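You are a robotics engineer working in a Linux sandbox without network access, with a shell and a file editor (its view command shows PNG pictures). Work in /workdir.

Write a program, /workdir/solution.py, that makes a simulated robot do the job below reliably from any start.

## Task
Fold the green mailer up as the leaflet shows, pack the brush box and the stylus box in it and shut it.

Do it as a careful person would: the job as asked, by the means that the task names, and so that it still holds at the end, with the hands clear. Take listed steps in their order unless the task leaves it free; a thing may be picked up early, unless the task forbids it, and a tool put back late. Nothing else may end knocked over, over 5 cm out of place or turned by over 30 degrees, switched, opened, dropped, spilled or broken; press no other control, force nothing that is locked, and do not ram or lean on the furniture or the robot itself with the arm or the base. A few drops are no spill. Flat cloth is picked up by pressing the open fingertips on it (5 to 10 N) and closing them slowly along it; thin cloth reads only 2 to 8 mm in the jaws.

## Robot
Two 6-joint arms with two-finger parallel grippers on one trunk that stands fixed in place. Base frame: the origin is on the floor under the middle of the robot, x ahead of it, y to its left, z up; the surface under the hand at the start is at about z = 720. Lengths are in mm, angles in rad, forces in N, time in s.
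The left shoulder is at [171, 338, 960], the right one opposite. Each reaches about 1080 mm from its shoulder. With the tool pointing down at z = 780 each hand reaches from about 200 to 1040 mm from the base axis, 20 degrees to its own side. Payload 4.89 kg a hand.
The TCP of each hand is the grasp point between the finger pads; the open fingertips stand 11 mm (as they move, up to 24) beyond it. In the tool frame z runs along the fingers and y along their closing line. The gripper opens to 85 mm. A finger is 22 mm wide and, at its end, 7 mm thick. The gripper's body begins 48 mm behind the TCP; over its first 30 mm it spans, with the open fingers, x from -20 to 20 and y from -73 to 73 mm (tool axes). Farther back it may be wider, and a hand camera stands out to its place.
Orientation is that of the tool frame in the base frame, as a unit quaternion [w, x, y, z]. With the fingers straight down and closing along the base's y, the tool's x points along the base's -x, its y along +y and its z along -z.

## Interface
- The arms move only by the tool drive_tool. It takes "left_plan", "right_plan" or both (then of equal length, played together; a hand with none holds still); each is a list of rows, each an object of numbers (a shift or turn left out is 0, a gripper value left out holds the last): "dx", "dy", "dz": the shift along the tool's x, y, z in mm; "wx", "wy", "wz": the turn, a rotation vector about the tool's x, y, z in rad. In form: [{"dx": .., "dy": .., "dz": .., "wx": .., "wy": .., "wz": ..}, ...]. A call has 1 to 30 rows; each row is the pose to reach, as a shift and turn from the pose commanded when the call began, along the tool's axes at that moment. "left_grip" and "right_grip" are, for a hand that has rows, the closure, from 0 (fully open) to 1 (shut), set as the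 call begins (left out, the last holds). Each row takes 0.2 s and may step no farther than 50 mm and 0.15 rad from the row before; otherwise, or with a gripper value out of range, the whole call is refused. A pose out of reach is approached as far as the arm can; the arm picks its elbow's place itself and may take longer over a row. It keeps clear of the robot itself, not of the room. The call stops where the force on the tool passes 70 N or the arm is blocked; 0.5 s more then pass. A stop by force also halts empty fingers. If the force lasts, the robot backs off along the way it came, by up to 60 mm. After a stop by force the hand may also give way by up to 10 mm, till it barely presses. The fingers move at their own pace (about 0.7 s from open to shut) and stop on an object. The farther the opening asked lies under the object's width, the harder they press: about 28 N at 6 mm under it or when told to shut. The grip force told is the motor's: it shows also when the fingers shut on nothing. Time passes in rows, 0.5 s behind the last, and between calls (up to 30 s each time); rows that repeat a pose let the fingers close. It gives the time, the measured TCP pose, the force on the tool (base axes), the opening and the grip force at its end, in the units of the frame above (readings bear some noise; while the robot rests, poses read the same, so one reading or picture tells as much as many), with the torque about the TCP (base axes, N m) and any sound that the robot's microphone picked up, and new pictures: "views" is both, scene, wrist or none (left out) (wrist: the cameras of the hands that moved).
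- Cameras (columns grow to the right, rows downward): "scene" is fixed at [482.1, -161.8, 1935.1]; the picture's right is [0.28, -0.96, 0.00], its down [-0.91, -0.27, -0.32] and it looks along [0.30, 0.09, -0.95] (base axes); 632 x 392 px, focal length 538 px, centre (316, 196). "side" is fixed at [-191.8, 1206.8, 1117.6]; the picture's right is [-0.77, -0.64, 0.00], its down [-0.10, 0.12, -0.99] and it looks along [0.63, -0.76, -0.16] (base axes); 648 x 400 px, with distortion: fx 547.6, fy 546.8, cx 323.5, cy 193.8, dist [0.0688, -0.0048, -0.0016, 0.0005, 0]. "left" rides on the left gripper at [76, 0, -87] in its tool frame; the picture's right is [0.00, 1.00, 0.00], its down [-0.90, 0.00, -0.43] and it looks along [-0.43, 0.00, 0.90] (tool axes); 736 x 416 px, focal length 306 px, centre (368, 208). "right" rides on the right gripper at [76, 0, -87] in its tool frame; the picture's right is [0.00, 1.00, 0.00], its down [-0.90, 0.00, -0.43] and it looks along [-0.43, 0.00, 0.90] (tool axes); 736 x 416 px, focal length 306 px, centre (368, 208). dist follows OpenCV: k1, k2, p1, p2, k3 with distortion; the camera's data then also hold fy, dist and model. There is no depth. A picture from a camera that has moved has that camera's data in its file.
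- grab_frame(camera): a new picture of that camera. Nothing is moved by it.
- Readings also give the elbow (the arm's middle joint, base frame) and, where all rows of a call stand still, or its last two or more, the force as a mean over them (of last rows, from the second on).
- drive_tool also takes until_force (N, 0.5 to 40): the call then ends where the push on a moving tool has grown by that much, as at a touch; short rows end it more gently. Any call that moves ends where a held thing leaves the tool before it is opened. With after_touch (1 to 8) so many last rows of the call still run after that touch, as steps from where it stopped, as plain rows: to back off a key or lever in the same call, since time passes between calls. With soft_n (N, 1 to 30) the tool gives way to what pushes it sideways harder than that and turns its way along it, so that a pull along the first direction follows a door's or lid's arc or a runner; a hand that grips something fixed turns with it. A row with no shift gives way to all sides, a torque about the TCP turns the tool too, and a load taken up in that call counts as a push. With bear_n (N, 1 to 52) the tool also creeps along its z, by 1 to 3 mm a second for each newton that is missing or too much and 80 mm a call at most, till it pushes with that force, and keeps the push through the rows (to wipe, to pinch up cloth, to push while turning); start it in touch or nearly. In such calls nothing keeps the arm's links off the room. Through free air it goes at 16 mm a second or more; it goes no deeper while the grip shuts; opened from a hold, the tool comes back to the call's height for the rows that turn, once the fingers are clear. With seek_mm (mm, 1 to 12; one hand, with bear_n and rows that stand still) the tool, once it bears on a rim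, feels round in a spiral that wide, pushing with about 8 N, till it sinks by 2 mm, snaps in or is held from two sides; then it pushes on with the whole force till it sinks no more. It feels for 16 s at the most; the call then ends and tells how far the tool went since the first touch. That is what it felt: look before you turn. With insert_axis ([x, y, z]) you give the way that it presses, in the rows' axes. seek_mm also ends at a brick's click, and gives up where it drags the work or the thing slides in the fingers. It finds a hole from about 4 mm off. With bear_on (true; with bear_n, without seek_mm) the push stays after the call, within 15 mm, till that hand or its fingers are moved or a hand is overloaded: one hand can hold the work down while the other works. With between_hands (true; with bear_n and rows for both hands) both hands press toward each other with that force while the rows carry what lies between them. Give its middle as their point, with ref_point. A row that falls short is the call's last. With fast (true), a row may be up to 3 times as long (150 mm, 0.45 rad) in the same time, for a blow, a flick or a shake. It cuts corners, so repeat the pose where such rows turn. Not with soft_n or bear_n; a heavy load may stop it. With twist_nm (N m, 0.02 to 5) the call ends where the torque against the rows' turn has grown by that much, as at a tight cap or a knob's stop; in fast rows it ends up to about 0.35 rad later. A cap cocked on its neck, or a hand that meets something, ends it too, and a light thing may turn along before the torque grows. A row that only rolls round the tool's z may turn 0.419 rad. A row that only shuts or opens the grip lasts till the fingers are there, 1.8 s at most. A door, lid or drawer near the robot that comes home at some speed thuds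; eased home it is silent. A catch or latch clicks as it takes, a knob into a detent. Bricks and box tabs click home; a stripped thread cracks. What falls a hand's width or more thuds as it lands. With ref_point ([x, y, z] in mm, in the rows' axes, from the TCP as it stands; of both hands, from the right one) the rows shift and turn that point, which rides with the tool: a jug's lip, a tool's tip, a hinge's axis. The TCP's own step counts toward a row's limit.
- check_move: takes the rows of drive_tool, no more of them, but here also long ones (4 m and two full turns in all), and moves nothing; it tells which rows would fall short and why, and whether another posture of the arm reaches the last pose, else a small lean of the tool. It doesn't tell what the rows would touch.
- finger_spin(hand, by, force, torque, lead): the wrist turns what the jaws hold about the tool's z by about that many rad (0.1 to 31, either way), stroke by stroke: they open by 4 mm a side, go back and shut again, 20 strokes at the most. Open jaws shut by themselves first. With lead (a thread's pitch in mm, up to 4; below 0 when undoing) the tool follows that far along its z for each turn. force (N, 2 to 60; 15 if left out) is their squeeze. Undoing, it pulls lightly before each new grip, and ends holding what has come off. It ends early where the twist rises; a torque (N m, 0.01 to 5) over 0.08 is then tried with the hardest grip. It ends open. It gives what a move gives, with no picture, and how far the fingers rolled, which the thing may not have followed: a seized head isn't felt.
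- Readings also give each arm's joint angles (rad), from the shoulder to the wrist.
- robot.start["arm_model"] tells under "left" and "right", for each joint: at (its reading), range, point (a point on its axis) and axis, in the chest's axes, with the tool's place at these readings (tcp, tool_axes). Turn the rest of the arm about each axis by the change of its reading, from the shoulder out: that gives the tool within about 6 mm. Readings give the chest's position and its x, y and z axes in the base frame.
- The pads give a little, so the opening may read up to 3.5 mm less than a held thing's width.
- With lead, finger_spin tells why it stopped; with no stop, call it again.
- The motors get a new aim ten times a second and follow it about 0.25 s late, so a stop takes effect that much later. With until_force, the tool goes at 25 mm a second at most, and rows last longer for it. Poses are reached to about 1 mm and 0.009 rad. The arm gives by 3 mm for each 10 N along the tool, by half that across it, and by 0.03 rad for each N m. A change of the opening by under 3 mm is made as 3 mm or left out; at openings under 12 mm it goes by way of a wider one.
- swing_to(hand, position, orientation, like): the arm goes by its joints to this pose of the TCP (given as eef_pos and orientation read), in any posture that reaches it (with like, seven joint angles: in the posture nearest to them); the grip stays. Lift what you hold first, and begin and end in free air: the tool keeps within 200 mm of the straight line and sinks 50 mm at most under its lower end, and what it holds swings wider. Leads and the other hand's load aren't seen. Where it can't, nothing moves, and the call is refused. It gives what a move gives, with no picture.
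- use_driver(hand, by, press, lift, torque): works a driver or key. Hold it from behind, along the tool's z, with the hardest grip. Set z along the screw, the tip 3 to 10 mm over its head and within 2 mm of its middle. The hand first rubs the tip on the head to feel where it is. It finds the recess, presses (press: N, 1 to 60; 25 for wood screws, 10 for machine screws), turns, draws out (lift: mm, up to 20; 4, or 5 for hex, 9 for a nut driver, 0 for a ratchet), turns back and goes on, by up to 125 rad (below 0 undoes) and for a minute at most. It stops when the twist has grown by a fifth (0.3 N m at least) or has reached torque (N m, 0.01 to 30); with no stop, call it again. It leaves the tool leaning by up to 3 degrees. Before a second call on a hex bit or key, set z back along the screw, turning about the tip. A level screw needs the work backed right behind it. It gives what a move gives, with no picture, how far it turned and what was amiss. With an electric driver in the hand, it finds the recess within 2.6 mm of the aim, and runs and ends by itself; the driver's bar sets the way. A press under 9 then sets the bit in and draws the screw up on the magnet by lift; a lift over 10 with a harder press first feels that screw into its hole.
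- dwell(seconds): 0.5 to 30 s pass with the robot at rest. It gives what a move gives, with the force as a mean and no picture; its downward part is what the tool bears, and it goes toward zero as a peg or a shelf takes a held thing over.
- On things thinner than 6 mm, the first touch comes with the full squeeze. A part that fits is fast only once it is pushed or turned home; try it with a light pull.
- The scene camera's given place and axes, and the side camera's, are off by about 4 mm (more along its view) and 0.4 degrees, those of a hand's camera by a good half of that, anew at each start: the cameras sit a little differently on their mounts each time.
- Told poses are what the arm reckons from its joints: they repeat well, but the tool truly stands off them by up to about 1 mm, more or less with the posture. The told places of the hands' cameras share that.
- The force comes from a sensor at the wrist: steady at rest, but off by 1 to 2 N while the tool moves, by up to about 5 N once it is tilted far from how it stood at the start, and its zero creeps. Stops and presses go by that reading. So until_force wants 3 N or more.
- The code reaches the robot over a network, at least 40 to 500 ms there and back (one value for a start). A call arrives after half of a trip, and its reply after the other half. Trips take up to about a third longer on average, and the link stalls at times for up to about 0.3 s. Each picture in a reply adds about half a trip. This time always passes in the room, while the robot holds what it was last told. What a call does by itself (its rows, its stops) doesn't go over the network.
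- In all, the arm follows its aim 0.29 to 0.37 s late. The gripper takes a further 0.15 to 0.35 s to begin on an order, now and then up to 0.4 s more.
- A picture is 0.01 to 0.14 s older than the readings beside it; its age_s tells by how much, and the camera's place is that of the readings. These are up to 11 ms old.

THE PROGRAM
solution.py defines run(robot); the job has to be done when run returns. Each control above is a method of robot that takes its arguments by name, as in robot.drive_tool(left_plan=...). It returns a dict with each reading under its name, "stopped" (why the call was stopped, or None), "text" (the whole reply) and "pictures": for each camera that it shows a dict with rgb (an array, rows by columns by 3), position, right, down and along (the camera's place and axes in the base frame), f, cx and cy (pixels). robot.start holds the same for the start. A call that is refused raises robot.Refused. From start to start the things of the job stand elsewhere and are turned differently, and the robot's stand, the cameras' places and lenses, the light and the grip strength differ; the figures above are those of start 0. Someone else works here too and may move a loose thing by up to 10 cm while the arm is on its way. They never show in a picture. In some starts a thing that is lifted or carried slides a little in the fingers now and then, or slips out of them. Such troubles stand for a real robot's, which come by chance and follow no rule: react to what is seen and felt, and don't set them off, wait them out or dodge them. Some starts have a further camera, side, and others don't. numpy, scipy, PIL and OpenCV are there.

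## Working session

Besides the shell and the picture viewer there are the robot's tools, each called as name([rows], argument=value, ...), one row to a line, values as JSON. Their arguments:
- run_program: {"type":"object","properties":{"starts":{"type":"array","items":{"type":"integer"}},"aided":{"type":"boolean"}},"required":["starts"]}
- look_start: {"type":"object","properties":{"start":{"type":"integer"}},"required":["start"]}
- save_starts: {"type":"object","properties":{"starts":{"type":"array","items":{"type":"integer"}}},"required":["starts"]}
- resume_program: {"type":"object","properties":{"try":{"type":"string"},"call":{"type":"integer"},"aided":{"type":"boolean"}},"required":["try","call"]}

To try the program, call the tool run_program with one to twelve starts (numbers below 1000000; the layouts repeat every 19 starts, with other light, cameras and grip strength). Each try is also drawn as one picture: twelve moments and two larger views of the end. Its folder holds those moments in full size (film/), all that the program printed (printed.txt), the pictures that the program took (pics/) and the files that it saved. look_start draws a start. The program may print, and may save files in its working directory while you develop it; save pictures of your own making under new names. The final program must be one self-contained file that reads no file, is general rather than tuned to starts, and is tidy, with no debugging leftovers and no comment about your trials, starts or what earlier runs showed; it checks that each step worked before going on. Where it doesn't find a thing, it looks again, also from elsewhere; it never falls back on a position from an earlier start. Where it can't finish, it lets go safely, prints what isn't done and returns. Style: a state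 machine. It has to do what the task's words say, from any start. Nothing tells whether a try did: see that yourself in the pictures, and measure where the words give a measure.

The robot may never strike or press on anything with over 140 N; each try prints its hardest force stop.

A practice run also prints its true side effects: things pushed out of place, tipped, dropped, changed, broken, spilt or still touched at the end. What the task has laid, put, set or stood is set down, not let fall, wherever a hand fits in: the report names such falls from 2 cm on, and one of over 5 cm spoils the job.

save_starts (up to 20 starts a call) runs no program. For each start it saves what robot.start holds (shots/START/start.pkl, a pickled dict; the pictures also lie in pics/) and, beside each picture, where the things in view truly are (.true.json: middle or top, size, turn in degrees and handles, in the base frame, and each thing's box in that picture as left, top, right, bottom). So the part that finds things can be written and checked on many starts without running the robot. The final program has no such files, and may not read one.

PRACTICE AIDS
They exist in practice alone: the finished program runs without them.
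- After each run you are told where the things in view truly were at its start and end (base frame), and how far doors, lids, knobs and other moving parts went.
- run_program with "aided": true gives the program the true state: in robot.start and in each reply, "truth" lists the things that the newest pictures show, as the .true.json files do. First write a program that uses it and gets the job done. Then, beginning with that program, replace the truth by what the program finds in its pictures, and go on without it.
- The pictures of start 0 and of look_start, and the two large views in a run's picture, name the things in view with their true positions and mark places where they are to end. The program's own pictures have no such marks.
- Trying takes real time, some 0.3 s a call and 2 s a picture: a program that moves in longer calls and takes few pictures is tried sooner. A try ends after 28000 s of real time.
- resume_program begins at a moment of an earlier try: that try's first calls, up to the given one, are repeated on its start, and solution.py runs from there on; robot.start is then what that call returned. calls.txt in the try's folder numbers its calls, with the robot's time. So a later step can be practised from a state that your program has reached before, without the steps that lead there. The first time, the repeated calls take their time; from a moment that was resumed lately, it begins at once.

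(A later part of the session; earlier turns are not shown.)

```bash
    """The tool pose that has an item in the mailer, its lowest edge at that height over the floor."""
    axes = stance(0 if item.across else -90, lean, -90)
    middle = (0, y, CARD + height + (item.size[2] * abs(axes[2, 2]) + item.size[1] * abs(axes[1, 2])) / 2)
    return tip_at(middle + axes[:, 2] * (GRIP_DEPTH - item.size[2] / 2), axes, item.size[item.across])


class Job(Folding):
    """All the steps."""

    def grasp_pose(self, item):
        """The fingers on two sides of an item, with the camera toward the robot."""
        hand, (x, y, yaw), width = item.hand, self.items[item], item.size[item.across]
        shoulder = bearing(self.arms[hand].points[0] - (x, y, 0))
        camera = wrap(2 * (yaw + 90 * (1 - item.across) - shoulder)) / 2 + shoulder
        height = self.level.get(hand, TABLE) + item.size[2] - GRIP_DEPTH

        def build(lean, toward):
            axes = stance(camera, lean, toward)
            return standing(x, y, height - min(sag(axes, width), 3.0), axes, width)
        return self.within_reach(hand, build, camera if abs(wrap(camera - shoulder)) < 55 else None)

    def holds_item(self, item):
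        return self.last[item.hand + "_grip_force"] > 6 and self.gap(item.hand) > item.size[item.across] - 6

    def find_again(self, item):
        self.items.pop(item, None)
        for attempt in range(4):
            self.find_items(attempt, [item])
            if item in self.items:
                return
        raise Trouble("the %s is nowhere to be seen" % item.name)

    def approach(self, item):
        """Brings the open fingers close over an item, looking at it on the way; tells whether it has stayed where it was."""
        hand = item.hand
        for distance in (105, 38):
            near = self.grasp_pose(item) @ shift(z=-distance)
            way = [near]
            if np.linalg.norm((near - self.aim[hand])[:2, 3]) > 120:
                high = near @ shift(z=-145)
                way = [raised(self.aim[hand], max(0.0, TABLE + 245 - tip_of(self.aim[hand])[2])), *[high] * bool(self.arms[hand].reaches(high)), near]
            self.travel(**{hand: way, hand + "_grip": closure(item.size[item.across] + 20)}, rest=2, views="wrist")
            place = self.spot(self.views(hand)[0], item)
            if place is None:
                self.move(**{hand: self.aim[hand] @ shift(z=distance - 200)})
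                self.find_again(item)
                return False
            off, self.items[item] = place - self.items[item], place
            if np.linalg.norm(off[:2]) > 0.3 * distance or abs(wrap(2 * off[2])) > 25:
                return False
        return True

    def take(self, item):
        """Picks an item up from the table; gives the pose in which it was gripped."""
        hand = item.hand
        if item not in self.items:
            self.find_again(item)
        if not any(self.approach(item) for _ in range(4)):
            raise Trouble("the %s does not stay in sight" % item.name)
        t = self.grasp_pose(item)
        self.move(**{hand: t @ shift(z=-30)})
        if self.move(**{hand: t}, step=5, until_force=7):
            raise Trouble("a finger met something beside the " + item.name)
        self.move(**{hand: t, hand + "_grip": closure(item.size[item.across] - 4)}, rest=5)
        self.carried = item
        self.carry(item, [t @ shift(z=-15), t @ shift(z=-40)], step=12)
        return t

    def carry(self, item, way, step=30.0):
        """Moves an item through free air, and makes sure that it is still in the fingers."""
        way = [self.aim[item.hand], *way]
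        stopped = self.move(**{item.hand: [t for a, b in zip(way, way[1:]) for t in passage(item.hand, a, b)]}, step=step, rest=1)
        if stopped or not self.holds_item(item):
            self.carried = None
            self.items.pop(item, None)
            raise Trouble("the %s is not in the fingers" % item.name)

    def set_down(self, item, t, margin=8.0):
        """Lowers an item to a pose, or till it touches, and opens the fingers."""
        hand = item.hand
        self.move(**{hand: t}, step=5, until_force=7, rest=1)
        self.move(**{hand: self.aim[hand], hand + "_grip": closure(item.size[item.across] + margin)}, rest=5)
        self.carried = None
        self.items.pop(item, None)

    def park(self, item):
        """Moves an item to a free place near the robot."""
        spots = [s for s in PARKING[item] if "calibrated" in self.facts or not self.in_the_way(item, np.array([*s, self.items[item][2]]))]
        t = self.take(item)
        place = np.array([*(spots or PARKING[item])[0], self.items[item][2]])
        t = shift(*(place - self.items[item])[:2]) @ t
        self.carry(item, [raised(t, 35)])
        self.set_down(item, raised(t, -1), 16.0)
        self.move(**{item.hand: t @ shift(z=-105)}, rest=2, views="wrist")
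        if (seen := self.spot(self.views(item.hand)[0], item)) is None:
            raise Trouble("the %s does not lie where it was put" % item.name)
        self.items[item] = seen

    def obstacles(self):
        return [item for item, place in self.items.items() if self.in_the_way(item, place)]

    def clear_the_way(self, attempt):
        self.park(self.obstacles()[0])

    def peek(self, item):
        """Looks into the mailer, and notes whether an item is in it; gives its place there if it lies flat and free."""
        hand = item.hand
        self.go(**{hand: peek_pose(hand)}, rest=2, views="wrist")
        view = self.views(hand)[0]
        if share_inside(corrected(view, self.box), item, self.floor()) > 0.3:
            self.facts.add(item)
        place = self.spot(view, item, CARD)
        return None if place is None else (*apply(np.linalg.inv(self.floor()), (*place[:2], 0))[:2], place[2] - self.box["yaw"])

    def pack(self, item, attempt):
        self.release()
        hand, s = item.hand, SIDES[item.hand]
        if attempt:
            self.stand_back(OTHER[hand])
            self.peek(item)
            self.leave(**{hand: []})
            if item in self.facts:
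                return
        self.find_again(item)
        if self.grasp_pose(item)[2, 2] > -0.99:
            self.park(item)
        self.take(item)
        self.go(**{OTHER[hand]: look_pose(OTHER[hand])}, rest=2, views="wrist")
        self.box = self.measure(self.views(OTHER[hand]), self.box, {}, 10.0)[0]
        self.stand_back(OTHER[hand])
        t = item_pose(item, 12, 10, 6) if item is BRUSH else item_pose(item, -20, 0, 1)
        over = t @ shift(z=-78)
        round_lid = shift(225 * s, np.clip(tip_of(self.local(hand))[1], 0, 160)) @ over
        self.carry(item, self.floor(hand) @ np.array([shift(z=-40) @ round_lid, shift(170 * s, 0, -15) @ over, shift(150 * s) @ over, over]))
        self.carry(item, [self.floor(hand) @ t @ shift(z=-20)], step=12)
        self.set_down(item, self.floor(hand) @ t, 6.0)
        self.work(**{hand: [t @ shift(z=-25), t @ shift(z=-110)]}, step=20)
        self.peek(item)
        self.leave(**{hand: []})
        self.look()

    def make_room(self, attempt):
        """Pushes the brush box toward the back wall, till the stylus box fits in front of it."""
        self.stand_back("left")
        place = self.peek(BRUSH)
        if place and place[1] - 18 - 52 * abs(math.sin(math.radians(place[2]))) > 4 and abs(place[0]) < 19:
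            self.facts.add("room")
        else:
            x, y = place[:2] if place else (0.0, 12.0)
            start, end = max(y - 38, -29.0), -3.0 + 3 * attempt
            way = [standing(x, start, 45, stance(0, -5, -90)), standing(x, start, CARD + 5, stance(0, -5, -90)), standing(x, end, CARD + 5, stance(0, 6, -90))]
            self.go(right=[raised(way[0], 80)], right_grip=1)
            self.work(right=way[0])
            self.work(right=way[1:], step=5, until_force=10, rest=1)
            self.work(right=[shift(y=-4) @ self.local("right"), shift(0, -8, 110) @ self.local("right")], step=20)
        self.leave(right=[])
        self.look()

    def recover(self):
        """Lets go of everything, draws both hands clear and finds the mailer again."""
        self.sync(*HANDS)
        if self.carried:
            hand = self.carried.hand
            self.set_down(self.carried, raised(self.aim[hand], TABLE - tip_of(self.aim[hand])[2]))
        self.held = None
        pinching = {h + "_grip": closure(self.gap(h) + 25) for h in HANDS if self.gap(h) > 0.6 and self.last[h + "_grip_force"] > 6}
        self.move(**self.aim, **pinching, rest=4)
        self.move(**{h: t @ shift(z=-np.clip(TABLE + 245 - tip_of(t)[2], 0, 70)) for h, t in self.aim.items()}, step=15)
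        if "found" in self.facts:
            self.leave(left=[], right=[])
            self.look({n: (-30, 120) for n in PANELS if n in self.box and n not in self.settled}, slack=10.0)
E
cat > machine.py <<'E'


# ---------------------------------------------------------------- the state machine

State = namedtuple("State", "name done act tries needs", defaults=(3, None))


def build_states(job):
    """The states in their order. Each acts till its check holds; needs names an earlier state whose check must still hold."""
    def known(fact):
        return lambda: fact in job.facts

    def over(panel, degrees):
        return lambda: job.angle(panel) > degrees

    states = [
        State("find the mailer", known("found"), job.find_mailer, 4),
        State("find the boxes", lambda: len(job.items) == 2, job.find_items, 4),
        State("clear the way", lambda: not job.obstacles(), job.clear_the_way, 6, "find the boxes"),
        State("place the blank", job.in_place, job.place_blank, 9),
        State("calibrate the cameras", known("calibrated"), job.calibrate, 3, "place the blank"),
        State("lift the lid", over("lid", 8), job.lift_lid, 4),
        State("lift the back wall", over("back", 40), job.lift_back, 3, "lift the lid"),
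        State("lift the front wall", over("front", 20), job.lift_front, 4),
        State("fold the front wall", over("front", 76), job.fold_front, 3, "lift the front wall"),
        State("fold the back wall", over("back", 79), job.fold_back),
    ]
    for side in ("right", "left"):
        for wall in ("back", "front"):
            ear = "%s %s ear" % (side, wall)
            states.append(State("fold the " + ear, over(ear, 70), partial(job.fold_ear, side, wall)))
    states.append(State("straighten the back wall", over("back", 80), job.straighten_back))
    for side in HANDS:
        lift, roll = "lift the %s side" % side, "roll the %s side" % side
        states += [State(lift, over(side + " outer", 33), partial(job.lift_side, side), 4),
                   State(roll, partial(job.rolled, side), partial(job.roll_side, side), 3, lift),
                   State("seat the %s side" % side, known(side), partial(job.seat_side, side), 4, roll)]
    return states + [
        State("lean the lid back", lambda: job.angle("back") + job.angle("lid") < 72, job.open_lid),
        State("pack the brush box", known(BRUSH), partial(job.pack, BRUSH), 5),
        State("make room", known("room"), job.make_room, 4),
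        State("pack the stylus box", known(STYLUS), partial(job.pack, STYLUS), 5),
        State("fold the wings", job.wings_in, job.fold_wings, 4),
        State("fold the tuck", over("tuck", 48), job.fold_tuck, 4, "fold the wings"),
        State("shut the lid", job.is_shut, job.shut_lid, 4, "fold the tuck"),
    ]


def recover(job):
    for _ in range(2):
        try:
            return job.recover()
        except (Trouble, job.robot.Refused) as trouble:
            print("while letting go:", trouble)


def run(robot):
    job = Job(robot)
    states = build_states(job)
    names = [state.name for state in states]
    index, attempts = 0, Counter()
    while index < len(states):
        state = states[index]
        if state.done():
            index += 1
        elif state.needs and not states[names.index(state.needs)].done():
            index = names.index(state.needs)
        elif attempts[state.name] == state.tries:
            recover(job)
            print("not done:", "; ".join(names[index:]))
            return
        else:
            attempts[state.name] += 1
            try:
                state.act(attempts[state.name] - 1)
            except (Trouble, robot.Refused) as trouble:
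                print("%s: %s" % (state.name, trouble))
                recover(job)
    print("the mailer is folded, packed and shut")
E
python3 - <<'E'
p=open('/workdir/dev/core.py').read()
p=p.replace('from collections import Counter, namedtuple\n','from collections import Counter, namedtuple\nfrom functools import partial\n')
open('/workdir/dev/core.py','w').write(p)
p=open('/workdir/dev/see.py').read()
p=p.replace('''                best = (match, place)
    return best
''','''                best = (match, place)
    return best[1]


def share_inside(view, item, floor):
    """How much of an item's top shows through the mailer's opening."""
    rim = apply(floor, [(x, y, WALL_H) for x, y in mirrored([(EAR_X, -WALL_Y), (EAR_X, WALL_Y)])])
    opening = cv2.fillConvexPoly(np.zeros(view["hidden"].shape, np.uint8), project(view, rim).astype(np.int32), 1) > 0
    scale = view["f"] / ((apply(floor, (0, 0, item.size[2])) - view["position"]) @ view["along"])
    return (item_mask(view["rgb"], item.colour) & opening).sum() / scale ** 2 / (item.size[0] * item.size[1])
''')
p=p.replace('''def floor_pose(state):''','''def gap_to_blank(points):
    """How near the nearest of some points, in the mailer's frame, comes to the flat blank."""
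    return -max(cv2.pointPolygonTest(np.float32(p[3]), (x, y), True) for p in PANELS.values() for x, y, _ in points)


def floor_pose(state):''')
p=p.replace('''        state = max(trials, key=lambda trial: likeness(views, trial))''','''        state = max(trials, key=lambda trial: likeness(views, trial) + 4 * (trial is trials[0]))''')
p=p.replace('''    return dict(view, position=view["position"] + axes @ error[:3], right=turned[:, 0], down=turned[:, 1], along=turned[:, 2])''','''    return dict(view, position=view["position"] + axes @ error[:3], **dict(zip(("right", "down", "along"), turned.T)))''')
open('/workdir/dev/see.py','w').write(p)
E
cat > mk.sh <<'E'
#!/bin/sh
cd /workdir/dev; cat core.py model.py see.py arm.py hand.py paths.py job.py blank.py fold.py pack.py machine.py "$@" > ../solution.py; python3 -m py_compile ../solution.py
E
cat > ld.py <<'E'
import os
exec(''.join(open(f'/workdir/dev/{n}.py').read() for n in('core','model','see','arm','hand','paths','job','blank','fold','pack','machine','fake')))
np.set_printoptions(precision=1, suppress=True, linewidth=200)
E
head -5 ../runs/034_start7/calls.txt; tail -5 ../runs/034_start7/calls.txt; grep -h ">>" ../runs/030_start7/printed.txt | head
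```

```text
1 5.5 s drive_tool
2 7.1 s drive_tool
3 9.4 s drive_tool
4 11.9 s drive_tool
5 13.5 s drive_tool
288 640.1 s grab_frame
289 645.7 s dwell
290 651.0 s drive_tool
291 671.9 s dwell
292 672.0 s grab_frame
   >> drive_tool 539.5 heard: click
   >> drive_tool 550.7 heard: click
   >> drive_tool 577.5 heard: thud
```

```bash
cd /workdir/dev && ls -la && cat mk.sh && wc -l *.py && cat core.py model.py
```

```text
total 172
drwxr-xr-x 3 agent agent  4096 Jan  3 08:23 .
drwxr-xr-x 9 agent agent  4096 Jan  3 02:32 ..
-rw-r--r-- 1 agent agent  3170 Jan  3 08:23 arm.py
-rw-r--r-- 1 agent agent  6992 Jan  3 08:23 blank.py
-rw-r--r-- 1 agent agent  4385 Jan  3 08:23 core.py
-rw-r--r-- 1 agent agent  2754 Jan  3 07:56 dbg.py
-rw-r--r-- 1 agent agent  3739 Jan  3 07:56 dry.py
-rw-r--r-- 1 agent agent  1580 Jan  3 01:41 e1.py
-rw-r--r-- 1 agent agent   863 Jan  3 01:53 e2.py
-rw-r--r-- 1 agent agent   216 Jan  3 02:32 e3.py
-rw-r--r-- 1 agent agent   755 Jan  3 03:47 e4.py
-rw-r--r-- 1 agent agent   742 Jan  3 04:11 e5.py
-rw-r--r-- 1 agent agent   287 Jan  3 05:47 e6.py
-rw-r--r-- 1 agent agent   293 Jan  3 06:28 e7.py
-rw-r--r-- 1 agent agent   347 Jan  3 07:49 e8.py
-rw-r--r-- 1 agent agent  4718 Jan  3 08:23 fake.py
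-rw-r--r-- 1 agent agent 12558 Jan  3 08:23 fold.py
-rw-r--r-- 1 agent agent  2597 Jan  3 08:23 hand.py
-rw-r--r-- 1 agent agent  7525 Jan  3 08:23 job.py
-rw-r--r-- 1 agent agent   221 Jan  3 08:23 ld.py
-rw-r--r-- 1 agent agent  3621 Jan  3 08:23 machine.py
-rwxr-xr-x 1 agent agent   182 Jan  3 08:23 mk.sh
-rw-r--r-- 1 agent agent  2929 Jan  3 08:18 model.py
-rw-r--r-- 1 agent agent  1071 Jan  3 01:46 mont.py
drwxr-xr-x 2 agent agent  4096 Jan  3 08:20 old
-rw-r--r-- 1 agent agent  9050 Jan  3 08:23 pack.py
-rw-r--r-- 1 agent agent  8714 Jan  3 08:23 paths.py
-rw-r--r-- 1 agent agent 15315 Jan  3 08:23 see.py
-rw-r--r-- 1 agent agent  2619 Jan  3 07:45 st7.py
#!/bin/sh
cd /workdir/dev; cat core.py model.py see.py arm.py hand.py paths.py job.py blank.py fold.py pack.py machine.py "$@" > ../solution.py; python3 -m py_compile ../solution.py
   63 arm.py
  120 blank.py
  123 core.py
   44 dbg.py
   68 dry.py
   23 e1.py
   18 e2.py
    8 e3.py
   24 e4.py
   15 e5.py
    8 e6.py
    5 e7.py
    6 e8.py
   85 fake.py
  247 fold.py
   78 hand.py
  157 job.py
    3 ld.py
   79 machine.py
   63 model.py
   18 mont.py
  180 pack.py
  198 paths.py
  283 see.py
   45 st7.py
 1961 total
"""Folds a card mailer from its flat blank, packs two small boxes in it and shuts it."""
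import math
from collections import Counter, namedtuple
from functools import partial

import cv2
import numpy as np
from scipy.optimize import least_squares
from scipy.spatial.transform import Rotation

HANDS = ("left", "right")
OTHER = {"left": "right", "right": "left"}
UP = np.array([0.0, 0.0, 1.0])
KEYS = ("dx", "dy", "dz", "wx", "wy", "wz")


def unit(v):
    v = np.asarray(v, float)
    return v / np.linalg.norm(v)


def pose(position=(0, 0, 0), axes=None):
    t = np.eye(4)
    t[:3, 3] = position
    if axes is not None:
        t[:3, :3] = axes
    return t


def axes_of(z, x):
    z = unit(z)
    x = unit(np.asarray(x, float) - z * np.dot(x, z))
    return np.column_stack([x, np.cross(z, x), z])


def turn(axis, degrees, about=(0, 0, 0)):
    r = Rotation.from_rotvec(unit(axis) * math.radians(degrees)).as_matrix()
    about = np.asarray(about, float)
    return pose(about - r @ about, r)


def shift(x=0.0, y=0.0, z=0.0):
    return pose((x, y, z))


def apply(t, points):
    return np.asarray(points, float) @ t[:3, :3].T + t[:3, 3]


def rotvec(a, b):
    return Rotation.from_matrix(a[:3, :3].T @ b[:3, :3]).as_rotvec()


def blend(a, b, s):
    r = a[:3, :3] @ Rotation.from_rotvec(rotvec(a, b) * s).as_matrix()
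    return pose(a[:3, 3] + s * (b[:3, 3] - a[:3, 3]), r)


class Trouble(Exception):
    """A step did not go as planned."""


class Rig:
    """The two arms, driven by whole poses."""

    def __init__(self, robot):
        self.robot = robot
        self.last = robot.start
        self.aim = {h: self.measured(h) for h in HANDS}
        self.clicks = 0

    def measured(self, hand):
        w, x, y, z = self.last[hand + "_orientation"]
        return pose(self.last[hand + "_eef_pos"], Rotation.from_quat([x, y, z, w]).as_matrix())

    def force(self, hand):
        return np.array(self.last[hand + "_wrist_force"], float)

    def gap(self, hand):
        return self.last[hand + "_finger_gap"]

    def sync(self, *hands):
        for hand in hands:
            self.aim[hand] = self.measured(hand)

    def note(self, reply):
        self.last = reply
        self.clicks += any(line.startswith("heard") and "click" in line for line in reply["text"].splitlines())

    def dwell(self, seconds):
        self.note(self.robot.dwell(seconds=seconds))

    def move(self, left=None, right=None, step=40.0, swing=0.13, rest=0, views=None, **options):
        """Goes straight by each hand's poses, step mm and swing rad a row at most, and stays for rest rows.

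        Tells why the robot stopped early, if it did."""
        ways = {h: [self.aim[h], *np.reshape(w, (-1, 4, 4))] for h, w in zip(HANDS, (left, right)) if w is not None}
        rows = {h: [] for h in ways}
        for k in range(1, max(map(len, ways.values()))):
            legs = {h: (w[min(k, len(w)) - 1], w[min(k, len(w) - 1)]) for h, w in ways.items()}
            parts = max(max(np.linalg.norm((b - a)[:3, 3]) / step, np.linalg.norm(rotvec(a, b)) / swing) for a, b in legs.values())
            parts = max(1, math.ceil(parts - 1e-6))
            for hand, (a, b) in legs.items():
                rows[hand] += [blend(a, b, (i + 1) / parts) for i in range(parts)]
        rows = {h: r + r[-1:] * rest for h, r in rows.items()}
        count = max(map(len, rows.values()))
        for first in range(0, count, 30):
            call = dict(options, views=views) if views and first + 30 >= count else dict(options)
            for hand in rows:
                a = self.aim[hand]
                call[hand + "_plan"] = [dict(zip(KEYS, map(float, [*((b - a)[:3, 3] @ a[:3, :3]), *rotvec(a, b)])))
                                        for b in rows[hand][first:first + 30]]
            self.note(self.robot.drive_tool(**call))
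            if stopped := self.last["stopped"]:
                self.sync(*rows)
                if "blocked" in stopped or max(np.linalg.norm(self.force(h)) for h in HANDS) > 65:
                    raise Trouble(stopped)
                return stopped
            self.aim.update({h: r[first:first + 30][-1] for h, r in rows.items()})
            for hand in rows:
                if np.linalg.norm((self.measured(hand) - self.aim[hand])[:3, 3]) > 25:
                    raise Trouble("the %s arm fell short of its pose" % hand)
        return None


# ---------------------------------------------------------------- the mailer
# Its frame: origin under the middle of the floor, x along the long side, y toward the lid, z up.

CARD = 2.7
MID = CARD / 2
WALL_Y, WALL_H = 51.5, 58.1
EAR_X, SIDE_X, TOP_X, INNER_X, END_X = 84.8, 88.2, 146.3, 153.1, 209.8
LID_Y, TUCK_Y, END_Y, WING_X = 109.6, 209.1, 260.5, 77.0
SIDES = {"left": -1, "right": 1}


def mirrored(half):
    return half + [(-x, y) for x, y in reversed(half)]


def build_panels():
    """name -> (parent, a point on the crease, the crease's axis, outline in the flat blank)"""
    notch = [(0, -98.6), (5.5, -100.1), (9.5, -104.1), (11, -LID_Y)]
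    panels = {
        "floor": (None, None, None, mirrored([(SIDE_X, -WALL_Y), (SIDE_X, WALL_Y)])),
        "front": ("floor", (0, -WALL_Y), (-1, 0), mirrored(notch + [(86, -LID_Y), (86, -WALL_Y)])[:-1]),
        "back": ("floor", (0, WALL_Y), (1, 0), mirrored([(86, WALL_Y), (86, LID_Y)])),
        "lid": ("back", (0, LID_Y), (1, 0), mirrored([(78.4, LID_Y), (78.4, TUCK_Y)])),
        "tuck": ("lid", (0, TUCK_Y), (1, 0), mirrored([(74, TUCK_Y), (74, 240), (72.4, 248), (68, 254.5), (61.5, 259), (53.5, END_Y)])),
    }
    ear = [(EAR_X, 54.3), (129, 54.3), (133, 58.3), (133, 92), (108, 106), (EAR_X, 107.2)]
    wing = [(WING_X, 111.5), (88, 113.3), (99, 119), (110, 129.5), (120, 142.5), (127.3, 155), (127.3, 185.5), (WING_X, 203)]
    for side, s in SIDES.items():
        def flip(points, t=1):
            return [(s * x, t * y) for x, y in points]
        axis = (0, -s)
        panels.update({
            side + " front ear": ("front", (s * EAR_X, 0), axis, flip(ear, -1)),
            side + " back ear": ("back", (s * EAR_X, 0), axis, flip(ear)),
            side + " outer": ("floor", (s * SIDE_X, 0), axis, flip([(SIDE_X, -52.8), (147.7, -52.8), (147.7, 52.8), (SIDE_X, 52.8)])),
            side + " top": (side + " outer", (s * TOP_X, 0), axis, flip([(TOP_X, -49.3), (INNER_X, -49.3), (INNER_X, 49.3), (TOP_X, 49.3)])),
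            side + " inner": (side + " top", (s * INNER_X, 0), axis, flip([(INNER_X, -49.2), (END_X, -46), (END_X, 46), (INNER_X, 49.2)])),
            side + " wing": ("lid", (s * WING_X, 0), axis, flip(wing)),
        })
    return panels


PANELS = build_panels()


def panel_poses(angles):
    """Where each panel's flat outline goes at these fold angles (degrees; left out is flat)."""
    poses = {}
    for name, (parent, point, axis, _) in PANELS.items():
        poses[name] = np.eye(4) if parent is None else poses[parent] @ turn((*axis, 0), angles.get(name, 0.0), (*point, MID))
    return poses


def outline(name, z=MID):
    flat = np.array(PANELS[name][3], float)
    return np.column_stack([flat, np.full(len(flat), z)])


Item = namedtuple("Item", "name colour size across hand")
BRUSH = Item("brush box", "blue", (105.0, 36.0, 18.0), 1, "right")
STYLUS = Item("stylus box", "red", (55.0, 42.0, 18.0), 0, "left")
```

```bash
cd /workdir/dev && cat see.py arm.py
```

```text
# ---------------------------------------------------------------- seeing

def project(view, points):
    d = np.asarray(points, float) - view["position"]
    depth = np.maximum(d @ view["along"], 1.0)
    return np.stack([view["cx"] - 0.5 + view["f"] * (d @ view["right"]) / depth,
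                     view["cy"] - 0.5 + view["f"] * (d @ view["down"]) / depth], -1)


def sample(image, pixels):
    """The image at a table of pixel places; not a number outside of it."""
    return cv2.remap(image.astype(np.float32), pixels.astype(np.float32), None, cv2.INTER_LINEAR, borderValue=(np.nan,) * 4)


def greenness(rgb):
    """Two maps: about 1 on the green card and 0 on wood and cut edges; 1 on the card, -1 on wood and 0 on other things."""
    r, g, b = np.moveaxis(cv2.GaussianBlur(rgb.astype(np.float32), (0, 0), 0.7), -1, 0)
    total = r + g + b + 20
    hue = (g - r) / total
    card = (hue > 0.04) & ((g - b) / total > 0.04)
    wood = (hue < -0.035) & ((r - b) / total > 0.11)
    high = np.median(hue[card]) if card.sum() > 200 else 0.15
    low = np.median(hue[wood]) if wood.sum() > 200 else -0.12
    level = np.clip((hue - low) / (high - low), 0, 1.1)
    level = np.where((g - b) / total < 0.015, np.minimum(level, 0.4), level)
    return level, (level > 0.6).astype(np.float32) - (wood & (level < 0.4))


def edge_samples(spacing=5.0):
    """Points along every panel's outline: panel, place, outward normal, whether the card is cut there."""
    rows = []
    for index, name in enumerate(PANELS):
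        flat = np.array(PANELS[name][3], float)
        others = [np.array(p[3], np.float32) for n, p in PANELS.items() if n != name]
        sense = np.sign(cv2.contourArea(flat.astype(np.float32), True))
        for a, b in zip(flat, np.roll(flat, -1, 0)):
            length = np.linalg.norm(b - a)
            normal = sense * np.array([b[1] - a[1], a[0] - b[0]]) / length
            count = max(1, round(length / spacing))
            for s in (np.arange(count) + 0.5) / count:
                p = a + s * (b - a)
                cut = all(cv2.pointPolygonTest(o, tuple(p + 0.7 * normal), False) < 0 for o in others)
                rows.append([index, *p, *normal, cut])
    rows = np.array(rows)
    return rows[:, 0].astype(int), rows[:, 1:3], rows[:, 3:5], rows[:, 5] > 0


def panel_masks():
    masks = []
    for name in PANELS:
        mask = np.zeros((1200, 1200), np.uint8)
        cv2.fillPoly(mask, [np.round(outline(name)[:, :2] * 2 + 600).astype(np.int32)], 1)
        masks.append(mask > 0)
    return masks


EDGE_PANEL, EDGE_POINT, EDGE_NORMAL, EDGE_CUT = edge_samples()
PANEL_MASKS = panel_masks()


def gap_to_blank(points):
    """How near the nearest of some points, in the mailer's frame, comes to the flat blank."""
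    return -max(cv2.pointPolygonTest(np.float32(p[3]), (x, y), True) for p in PANELS.values() for x, y, _ in points)


def floor_pose(state):
    return shift(state["x"], state["y"], state["z"]) @ turn(UP, state["yaw"])


def placed_panels(state):
    floor = floor_pose(state)
    return np.array([floor @ t for t in panel_poses(state).values()])


def first_hit(panels, eye, points, skip=None):
    """How far before each point (mm) the line of sight first meets a panel; -inf where it meets none."""
    rays = points - eye
    length = np.linalg.norm(rays, axis=1)
    ahead = np.full(len(points), -np.inf)
    for index, (t, mask) in enumerate(zip(panels, PANEL_MASKS)):
        origin, way = (eye - t[:3, 3]) @ t[:3, :3], rays @ t[:3, :3]
        s = (MID - origin[2]) / np.where(abs(way[:, 2]) < 1e-6, 1e-6, way[:, 2])
        cell = np.clip((origin[:2] + s[:, None] * way[:, :2]) * 2 + 600.5, 0, 1199).astype(int)
        hit = mask[cell[:, 1], cell[:, 0]] & (s > 0)
        if skip is not None:
            hit &= skip != index
        ahead = np.where(hit, np.maximum(ahead, (1 - s) * length), ahead)
    return ahead


def corrected(view, state):
    """The view with its camera's mounting error, as far as the state knows it, taken out."""
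    error = np.array([state.get((view["camera"], i), 0.0) for i in range(6)])
    axes = np.column_stack([view["right"], view["down"], view["along"]])
    turned = axes @ Rotation.from_rotvec(np.radians(error[3:])).as_matrix()
    return dict(view, position=view["position"] + axes @ error[:3], **dict(zip(("right", "down", "along"), turned.T)))


def edge_places(panels, chosen, faces):
    t = panels[EDGE_PANEL[chosen]]
    return np.einsum("nij,nj->ni", t[:, :3, :3], np.column_stack([EDGE_POINT[chosen], faces])) + t[:, :3, 3]


def match_edges(view, state, reach):
    """Pairs the model's edges that should show in a view with the nearest drop of green, within reach mm."""
    view, panels = corrected(view, state), placed_panels(state)
    t, eye = panels[EDGE_PANEL], view["position"]
    faces = np.where(np.einsum("ni,ni->n", eye - t[:, :3, 3], t[:, :3, 2]) > MID, CARD, 0.0)
    points = edge_places(panels, slice(None), faces)
    outward = np.einsum("nij,nj->ni", t[:, :3, :2], EDGE_NORMAL)
    pixels = project(view, points)
    along = project(view, points + np.cross(t[:, :3, 2], outward)) - pixels
    out = project(view, points + outward) - pixels
    normals = along[:, ::-1] * (1, -1) / (np.linalg.norm(along, axis=1, keepdims=True) + 1e-9)
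    normals *= np.sign(np.einsum("ni,ni->n", normals, out))[:, None]
    scale = view["f"] / np.maximum((points - eye) @ view["along"], 1.0)
    beyond = points + (normals[:, :1] * view["right"] + normals[:, 1:] * view["down"]) * (1.5 + 2 / scale[:, None])
    rim = np.einsum("ni,ni->n", project(view, edge_places(panels, slice(None), CARD - faces)) - pixels, normals)
    shows = (first_hit(panels, eye, beyond) == -np.inf) | (EDGE_CUT & (rim > 1.6))
    shows &= first_hit(panels, eye, points - outward, EDGE_PANEL) < 2.0
    shows &= first_hit(panels, eye, beyond, EDGE_PANEL) < 3.0
    shows &= np.einsum("ni,ni->n", out, normals) > 0.12 * scale
    shows &= np.isfinite(sample(view["green"], pixels[None])[0])
    chosen = np.flatnonzero(shows)
    if not len(chosen):
        return None
    pixels, normals, scale = pixels[chosen], normals[chosen], scale[chosen]
    limit = np.maximum(reach * scale, 2.0)
    steps = np.arange(-math.ceil(min(limit.max(), 40)) - 2, math.ceil(min(limit.max(), 40)) + 2.1, 0.5)
    profile = sample(view["green"], pixels[:, None] + steps[None, :, None] * normals[:, None])
    drop = np.nan_to_num(profile[:, :-4] - profile[:, 4:]) * (np.nan_to_num(np.fmax(profile[:, :-4], np.roll(profile, 2, 1)[:, :-4])) > 0.7)
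    steps = steps[2:-2]
    best = np.argmax(drop * np.clip(1.3 - 0.6 * (steps / limit[:, None]) ** 2, 0, 1) * (abs(steps) <= limit[:, None]), 1)
    near = np.clip(best[:, None] + np.arange(-2, 3), 0, len(steps) - 1)
    weights = np.maximum(np.take_along_axis(drop, near, 1), 1e-3) ** 3
    offset = (steps[near] * weights).sum(1) / weights.sum(1)
    found = weights[:, 2] > 0.16 ** 3
    return dict(expected=chosen, chosen=chosen[found], faces=faces[chosen][found], normals=normals[found],
                pixels=(pixels + offset[:, None] * normals)[found], scale=scale[found])


def fit(views, state, free, reaches=(10, 6, 4, 2.5, 2, 2)):
    """Moves the free values (name -> how far each may be off) till the model's edges lie on those seen.

    Returns the new state and, for each panel, how many of its edge points should show and how many agree."""
    state, names = dict(state), list(free)
    start = np.array([state.get(n, 0.0) for n in names])
    spread = np.array([free[n] for n in names], float)

    def misses(values, pairs):
        trial = {**state, **dict(zip(names, values))}
        panels = placed_panels(trial)
        return np.concatenate([np.einsum("ni,ni->n", project(corrected(v, trial), edge_places(panels, m["chosen"], m["faces"])) - m["pixels"], m["normals"])
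                               for v, m in pairs] + [np.zeros(0)])

    values = start.copy()
    for reach in reaches:
        pairs = [(v, m) for v in views if (m := match_edges(v, state, reach))]
        scale = np.concatenate([m["scale"] for _, m in pairs] + [np.zeros(0)])
        miss = misses(values, pairs)
        slopes = np.column_stack([(misses(values + 0.05 * e, pairs) - miss) / 0.05 for e in np.eye(len(names))])
        change = np.zeros(len(names))
        for _ in range(4):
            weight = 0.3 / (1 + ((miss + slopes @ change) / np.maximum(0.3 * reach * scale, 0.7)) ** 2)
            change = -np.linalg.solve(slopes.T @ (slopes * weight[:, None]) + np.diag(spread ** -2),
                                      slopes.T @ (miss * weight) + (values - start) * spread ** -2)
        values += change
        state.update(zip(names, map(float, values)))
    agree = abs(misses(values, pairs)) < np.maximum(1.5 * scale, 1.0)
    expected = np.bincount(np.concatenate([EDGE_PANEL[m["expected"]] for _, m in pairs] + [np.zeros(0, int)]), minlength=len(PANELS))
    agreed = np.bincount(np.concatenate([EDGE_PANEL[m["chosen"]] for _, m in pairs] + [np.zeros(0, int)])[agree], minlength=len(PANELS))
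    return state, dict(zip(PANELS, zip(expected.tolist(), agreed.tolist())))


def agreement(tally, names=PANELS):
    return sum(tally[n][1] for n in names) / max(sum(tally[n][0] for n in names), 1)


def likeness(views, state):
    """How well a state explains the views: the green within its silhouette, and the edges found where it has them."""
    panels, total = placed_panels(state), 0.0
    for view in views:
        seen, mask = corrected(view, state), np.zeros(view["green"].shape, np.uint8)
        for t, name in zip(panels, PANELS):
            cv2.fillPoly(mask, [np.clip(project(seen, apply(t, outline(name))) * 8, -1e5, 1e5).astype(np.int32)], 1, shift=3)
        scale = view["f"] / np.linalg.norm(panels[0][:3, 3] - view["position"])
        total += view["evidence"][mask > 0].sum() / scale ** 2 / 100
        if view["camera"] in HANDS and (pairs := match_edges(view, state, 3)):
            total += 1.5 * len(pairs["chosen"]) - 0.6 * len(pairs["expected"])
    return total


def scan(views, state, ranges):
    """The state with the likeliest angle, out of its whole range, for each of these panels."""
    for names in list(ranges) * min(len(ranges), 2):
        low, high = ranges[names]
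        trials = [state] + [{**state, **dict.fromkeys(names.split("+"), float(a))} for a in np.arange(low, high + 1, 5)]
        state = max(trials, key=lambda trial: likeness(views, trial) + 4 * (trial is trials[0]))
    return state


def search_mailer(views, state, yaws):
    """The mailer's rough pose and how well it fits, by trying turns of its silhouette on a plan of the table."""
    cell, x0, y0 = 5.0, 250.0, -650.0
    x, y = np.meshgrid(np.arange(x0, 1350, cell), np.arange(y0, 650, cell))
    plane = np.stack([x, y, np.full_like(x, state["z"] + CARD)], -1)
    plans = [np.nan_to_num(sample(v["evidence"], project(corrected(v, state), plane))) for v in views]
    best = (-1.0, state)
    for yaw in yaws:
        panels, score, area = placed_panels(dict(state, yaw=yaw)), 0.0, 0.0
        for view, plan in zip(views, plans):
            eye, shape = view["position"], np.zeros((141, 141), np.uint8)
            for t, name in zip(panels, PANELS):
                rays = apply(t, outline(name)) - eye
                shadow = eye + rays * (state["z"] + CARD - eye[2]) / np.minimum(rays[:, 2:], -30)
                cv2.fillPoly(shape, [np.round(((shadow[:, :2] - (state["x"], state["y"])) / cell + 70) * 16).astype(np.int32)], 1, shift=4)
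            pattern = (2.0 * shape - cv2.dilate(shape, np.ones((9, 9), np.uint8))).astype(np.float32)
            score = score + cv2.filter2D(plan, -1, pattern, borderType=cv2.BORDER_CONSTANT)
            area = max(area, abs(pattern).sum())
        row, column = np.unravel_index(score.argmax(), score.shape)
        if score[row, column] / area > best[0]:
            best = (float(score[row, column] / area), dict(state, x=x0 + cell * column, y=y0 + cell * row, yaw=float(yaw)))
    return best


def item_mask(rgb, colour):
    r, g, b = np.moveaxis(cv2.GaussianBlur(rgb.astype(np.float32), (0, 0), 0.7), -1, 0)
    total = r + g + b + 20
    if colour == "blue":
        core = ((b - r) / total > 0.03) & ((b - g) / total > 0.025)
        return (cv2.dilate(core.astype(np.uint8), np.ones((3, 3), np.uint8)) > 0) & ((b - r) / total > -0.1) & ((b - g) / total > -0.03)
    return ((r - 2 * g + b) / total > 0.085) & ((r - g) / total > 0.14)


def item_outline(view, size, place, base):
    corners = np.array([(x, y, z) for x in (-0.5, 0.5) for y in (-0.5, 0.5) for z in (0, 1)]) * size
    return cv2.convexHull(project(view, apply(shift(*place[:2], base) @ turn(UP, place[2]), corners)).astype(np.float32))


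def find_item(view, item, base):
    """Where a small box of that colour and size lies flat at that height, as x, y and turn; None if none shows."""
    mask = (item_mask(view["rgb"], item.colour) & ~view["hidden"]).astype(np.uint8)
    blind = cv2.dilate(np.pad(view["hidden"][2:-2, 2:-2], 2, constant_values=True).astype(np.uint8), np.ones((5, 5), np.uint8)) > 0
    mask = cv2.morphologyEx(mask, cv2.MORPH_CLOSE, np.ones((5, 5), np.uint8))
    best = (0.75, None)
    for contour in cv2.findContours(mask, cv2.RETR_EXTERNAL, cv2.CHAIN_APPROX_NONE)[0]:
        pixels = contour[:, 0].astype(float)
        rays = view["along"] + ((pixels + 0.5 - (view["cx"], view["cy"])) / view["f"]) @ (view["right"], view["down"])
        if len(pixels) < 25 or rays[:, 2].max() > -0.25:
            continue
        plan = (view["position"] + rays * (base + 0.7 * item.size[2] - view["position"][2]) / rays[:, 2:])[:, :2]
        middle, (a, b), angle = cv2.minAreaRect(plan.astype(np.float32))
        rim = pixels[~blind[contour[:, 0, 1], contour[:, 0, 0]]]
        if not (0.5 < a * b / (item.size[0] * item.size[1]) < 2.2 and on_table(middle) and len(rim) > 0.6 * len(pixels)):
            continue
        rim = rim[::1 + len(rim) // 60]

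        def misses(place):
            shape = item_outline(view, item.size, place, base)
            return [cv2.pointPolygonTest(shape, tuple(p), True) - 0.5 for p in rim]
        blob = cv2.convexHull(contour).astype(np.float32)
        for start in (angle, angle + 90):
            place = least_squares(misses, (*middle, start + 360), loss="soft_l1", diff_step=3e-4, max_nfev=25).x
            shape = item_outline(view, item.size, place, base)
            shared = cv2.intersectConvexConvex(shape, blob)[0]
            match = shared / (cv2.contourArea(shape) + cv2.contourArea(blob) - shared) + 1.5 / math.sqrt(cv2.contourArea(shape))
            if match > best[0]:
                best = (match, place)
    return best[1]


def share_inside(view, item, floor):
    """How much of an item's top shows through the mailer's opening."""
    rim = apply(floor, [(x, y, WALL_H) for x, y in mirrored([(EAR_X, -WALL_Y), (EAR_X, WALL_Y)])])
    opening = cv2.fillConvexPoly(np.zeros(view["hidden"].shape, np.uint8), project(view, rim).astype(np.int32), 1) > 0
    scale = view["f"] / ((apply(floor, (0, 0, item.size[2])) - view["position"]) @ view["along"])
    return (item_mask(view["rgb"], item.colour) & opening).sum() / scale ** 2 / (item.size[0] * item.size[1])


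def on_table(place):
    return 400 < place[0] < 1200 and abs(place[1]) < 580


# ---------------------------------------------------------------- the arms

def tip_length(gap):
    """How far the fingertips stand beyond the TCP."""
    return 24.2 - 0.92 * (57.15 - math.sqrt(57.15 ** 2 - (gap / 2 - 5) ** 2))


def gripper_parts(gap):
    """The gripper as the corners of convex parts, in the tool frame."""
    tip, pad = tip_length(gap), gap / 2
    knuckle = (63 + 10 * gap / 85, -66 - 24 * gap / 85)

    def block(x, corners, x0=0.0):
        return np.array([(x0 + s * x, y, z) for s in (-1, 1) for y, z in corners], float)

    def drum(radius, near, far):
        return np.array([(radius * math.cos(a), radius * math.sin(a), z) for a in np.arange(16) * math.pi / 8 for z in (near, far)])

    finger = [block(11, [(pad, tip), (pad + 6.5, tip), (pad + 6.5, tip - 38), (pad, tip - 38)]),
              block(8.5, [(pad + 6, tip - 7.5), (pad + 12.5, tip - 7.5), (pad + 13, tip - 40), (pad + 6, tip - 40)]),
              block(13.5, [(pad + 1, tip - 38), (pad + 14, tip - 38), (pad + 30, tip - 53), (pad + 25, tip - 62), (pad + 1, tip - 52)]),
              block(7, [(pad + 18, tip - 50), (pad + 30, tip - 50), knuckle, (40, -95), (25, -80)]),
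              block(20, [(pad + 2, tip - 44), (pad + 14, tip - 48), (20, -90), (6, -85)])]
    return finger + [p * (1, -1, 1) for p in finger] + [
        block(16, [(-28, -49), (28, -49), (43, -85), (38, -106), (-38, -106), (-43, -85)]),
        drum(38, -103, -200), drum(52, -195, -295),
        block(12, [(-18, -84), (18, -84), (18, -124), (-18, -124)], -47),
        block(19, [(-16, -85), (16, -85), (16, -118), (-16, -118)], 82),
        block(17, [(-8, -103), (8, -103), (8, -128), (-8, -128)], 52)]


class Arm:
    """One arm's kinematics."""

    def __init__(self, model, chest):
        self.at, self.range = np.array(model["at"]), np.array(model["range"])
        self.joints = [i for i, axis in enumerate(model["axis"]) if any(axis)]
        self.axes, self.points = np.array(model["axis"]), np.array(model["point"]) + chest
        self.tool = pose(np.array(model["tcp"]) + chest, np.array(model["tool_axes"]).T)

    def forward(self, q):
        t, axes, points = np.eye(4), [], []
        for i in self.joints:
            axes.append(t[:3, :3] @ self.axes[i])
            points.append(apply(t, self.points[i]))
            t = t @ turn(self.axes[i], math.degrees(q[i] - self.at[i]), self.points[i])
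        return t @ self.tool, np.array(axes), np.array(points)

    def reaches(self, goal):
        """Whether the tool can stand at a pose, rolled as it may be, with the elbow still bent."""
        q = self.at.copy()
        for _ in range(40):
            t, axes, points = self.forward(q)
            miss = np.r_[(goal - t)[:3, 3] / 300, (goal - t)[:3, 2]]
            if np.linalg.norm(miss) < 2e-3:
                return q[3] > 0.3
            slopes = np.vstack([np.cross(axes, t[:3, 3] - points).T / 300, np.cross(axes, t[:3, 2]).T])
            change = np.linalg.solve(slopes.T @ slopes + 1e-3 * np.eye(6), slopes.T @ miss)
            q[self.joints] += change * min(1.0, 0.4 / abs(change).max())
            q = np.clip(q, *self.range.T)
        return False
```

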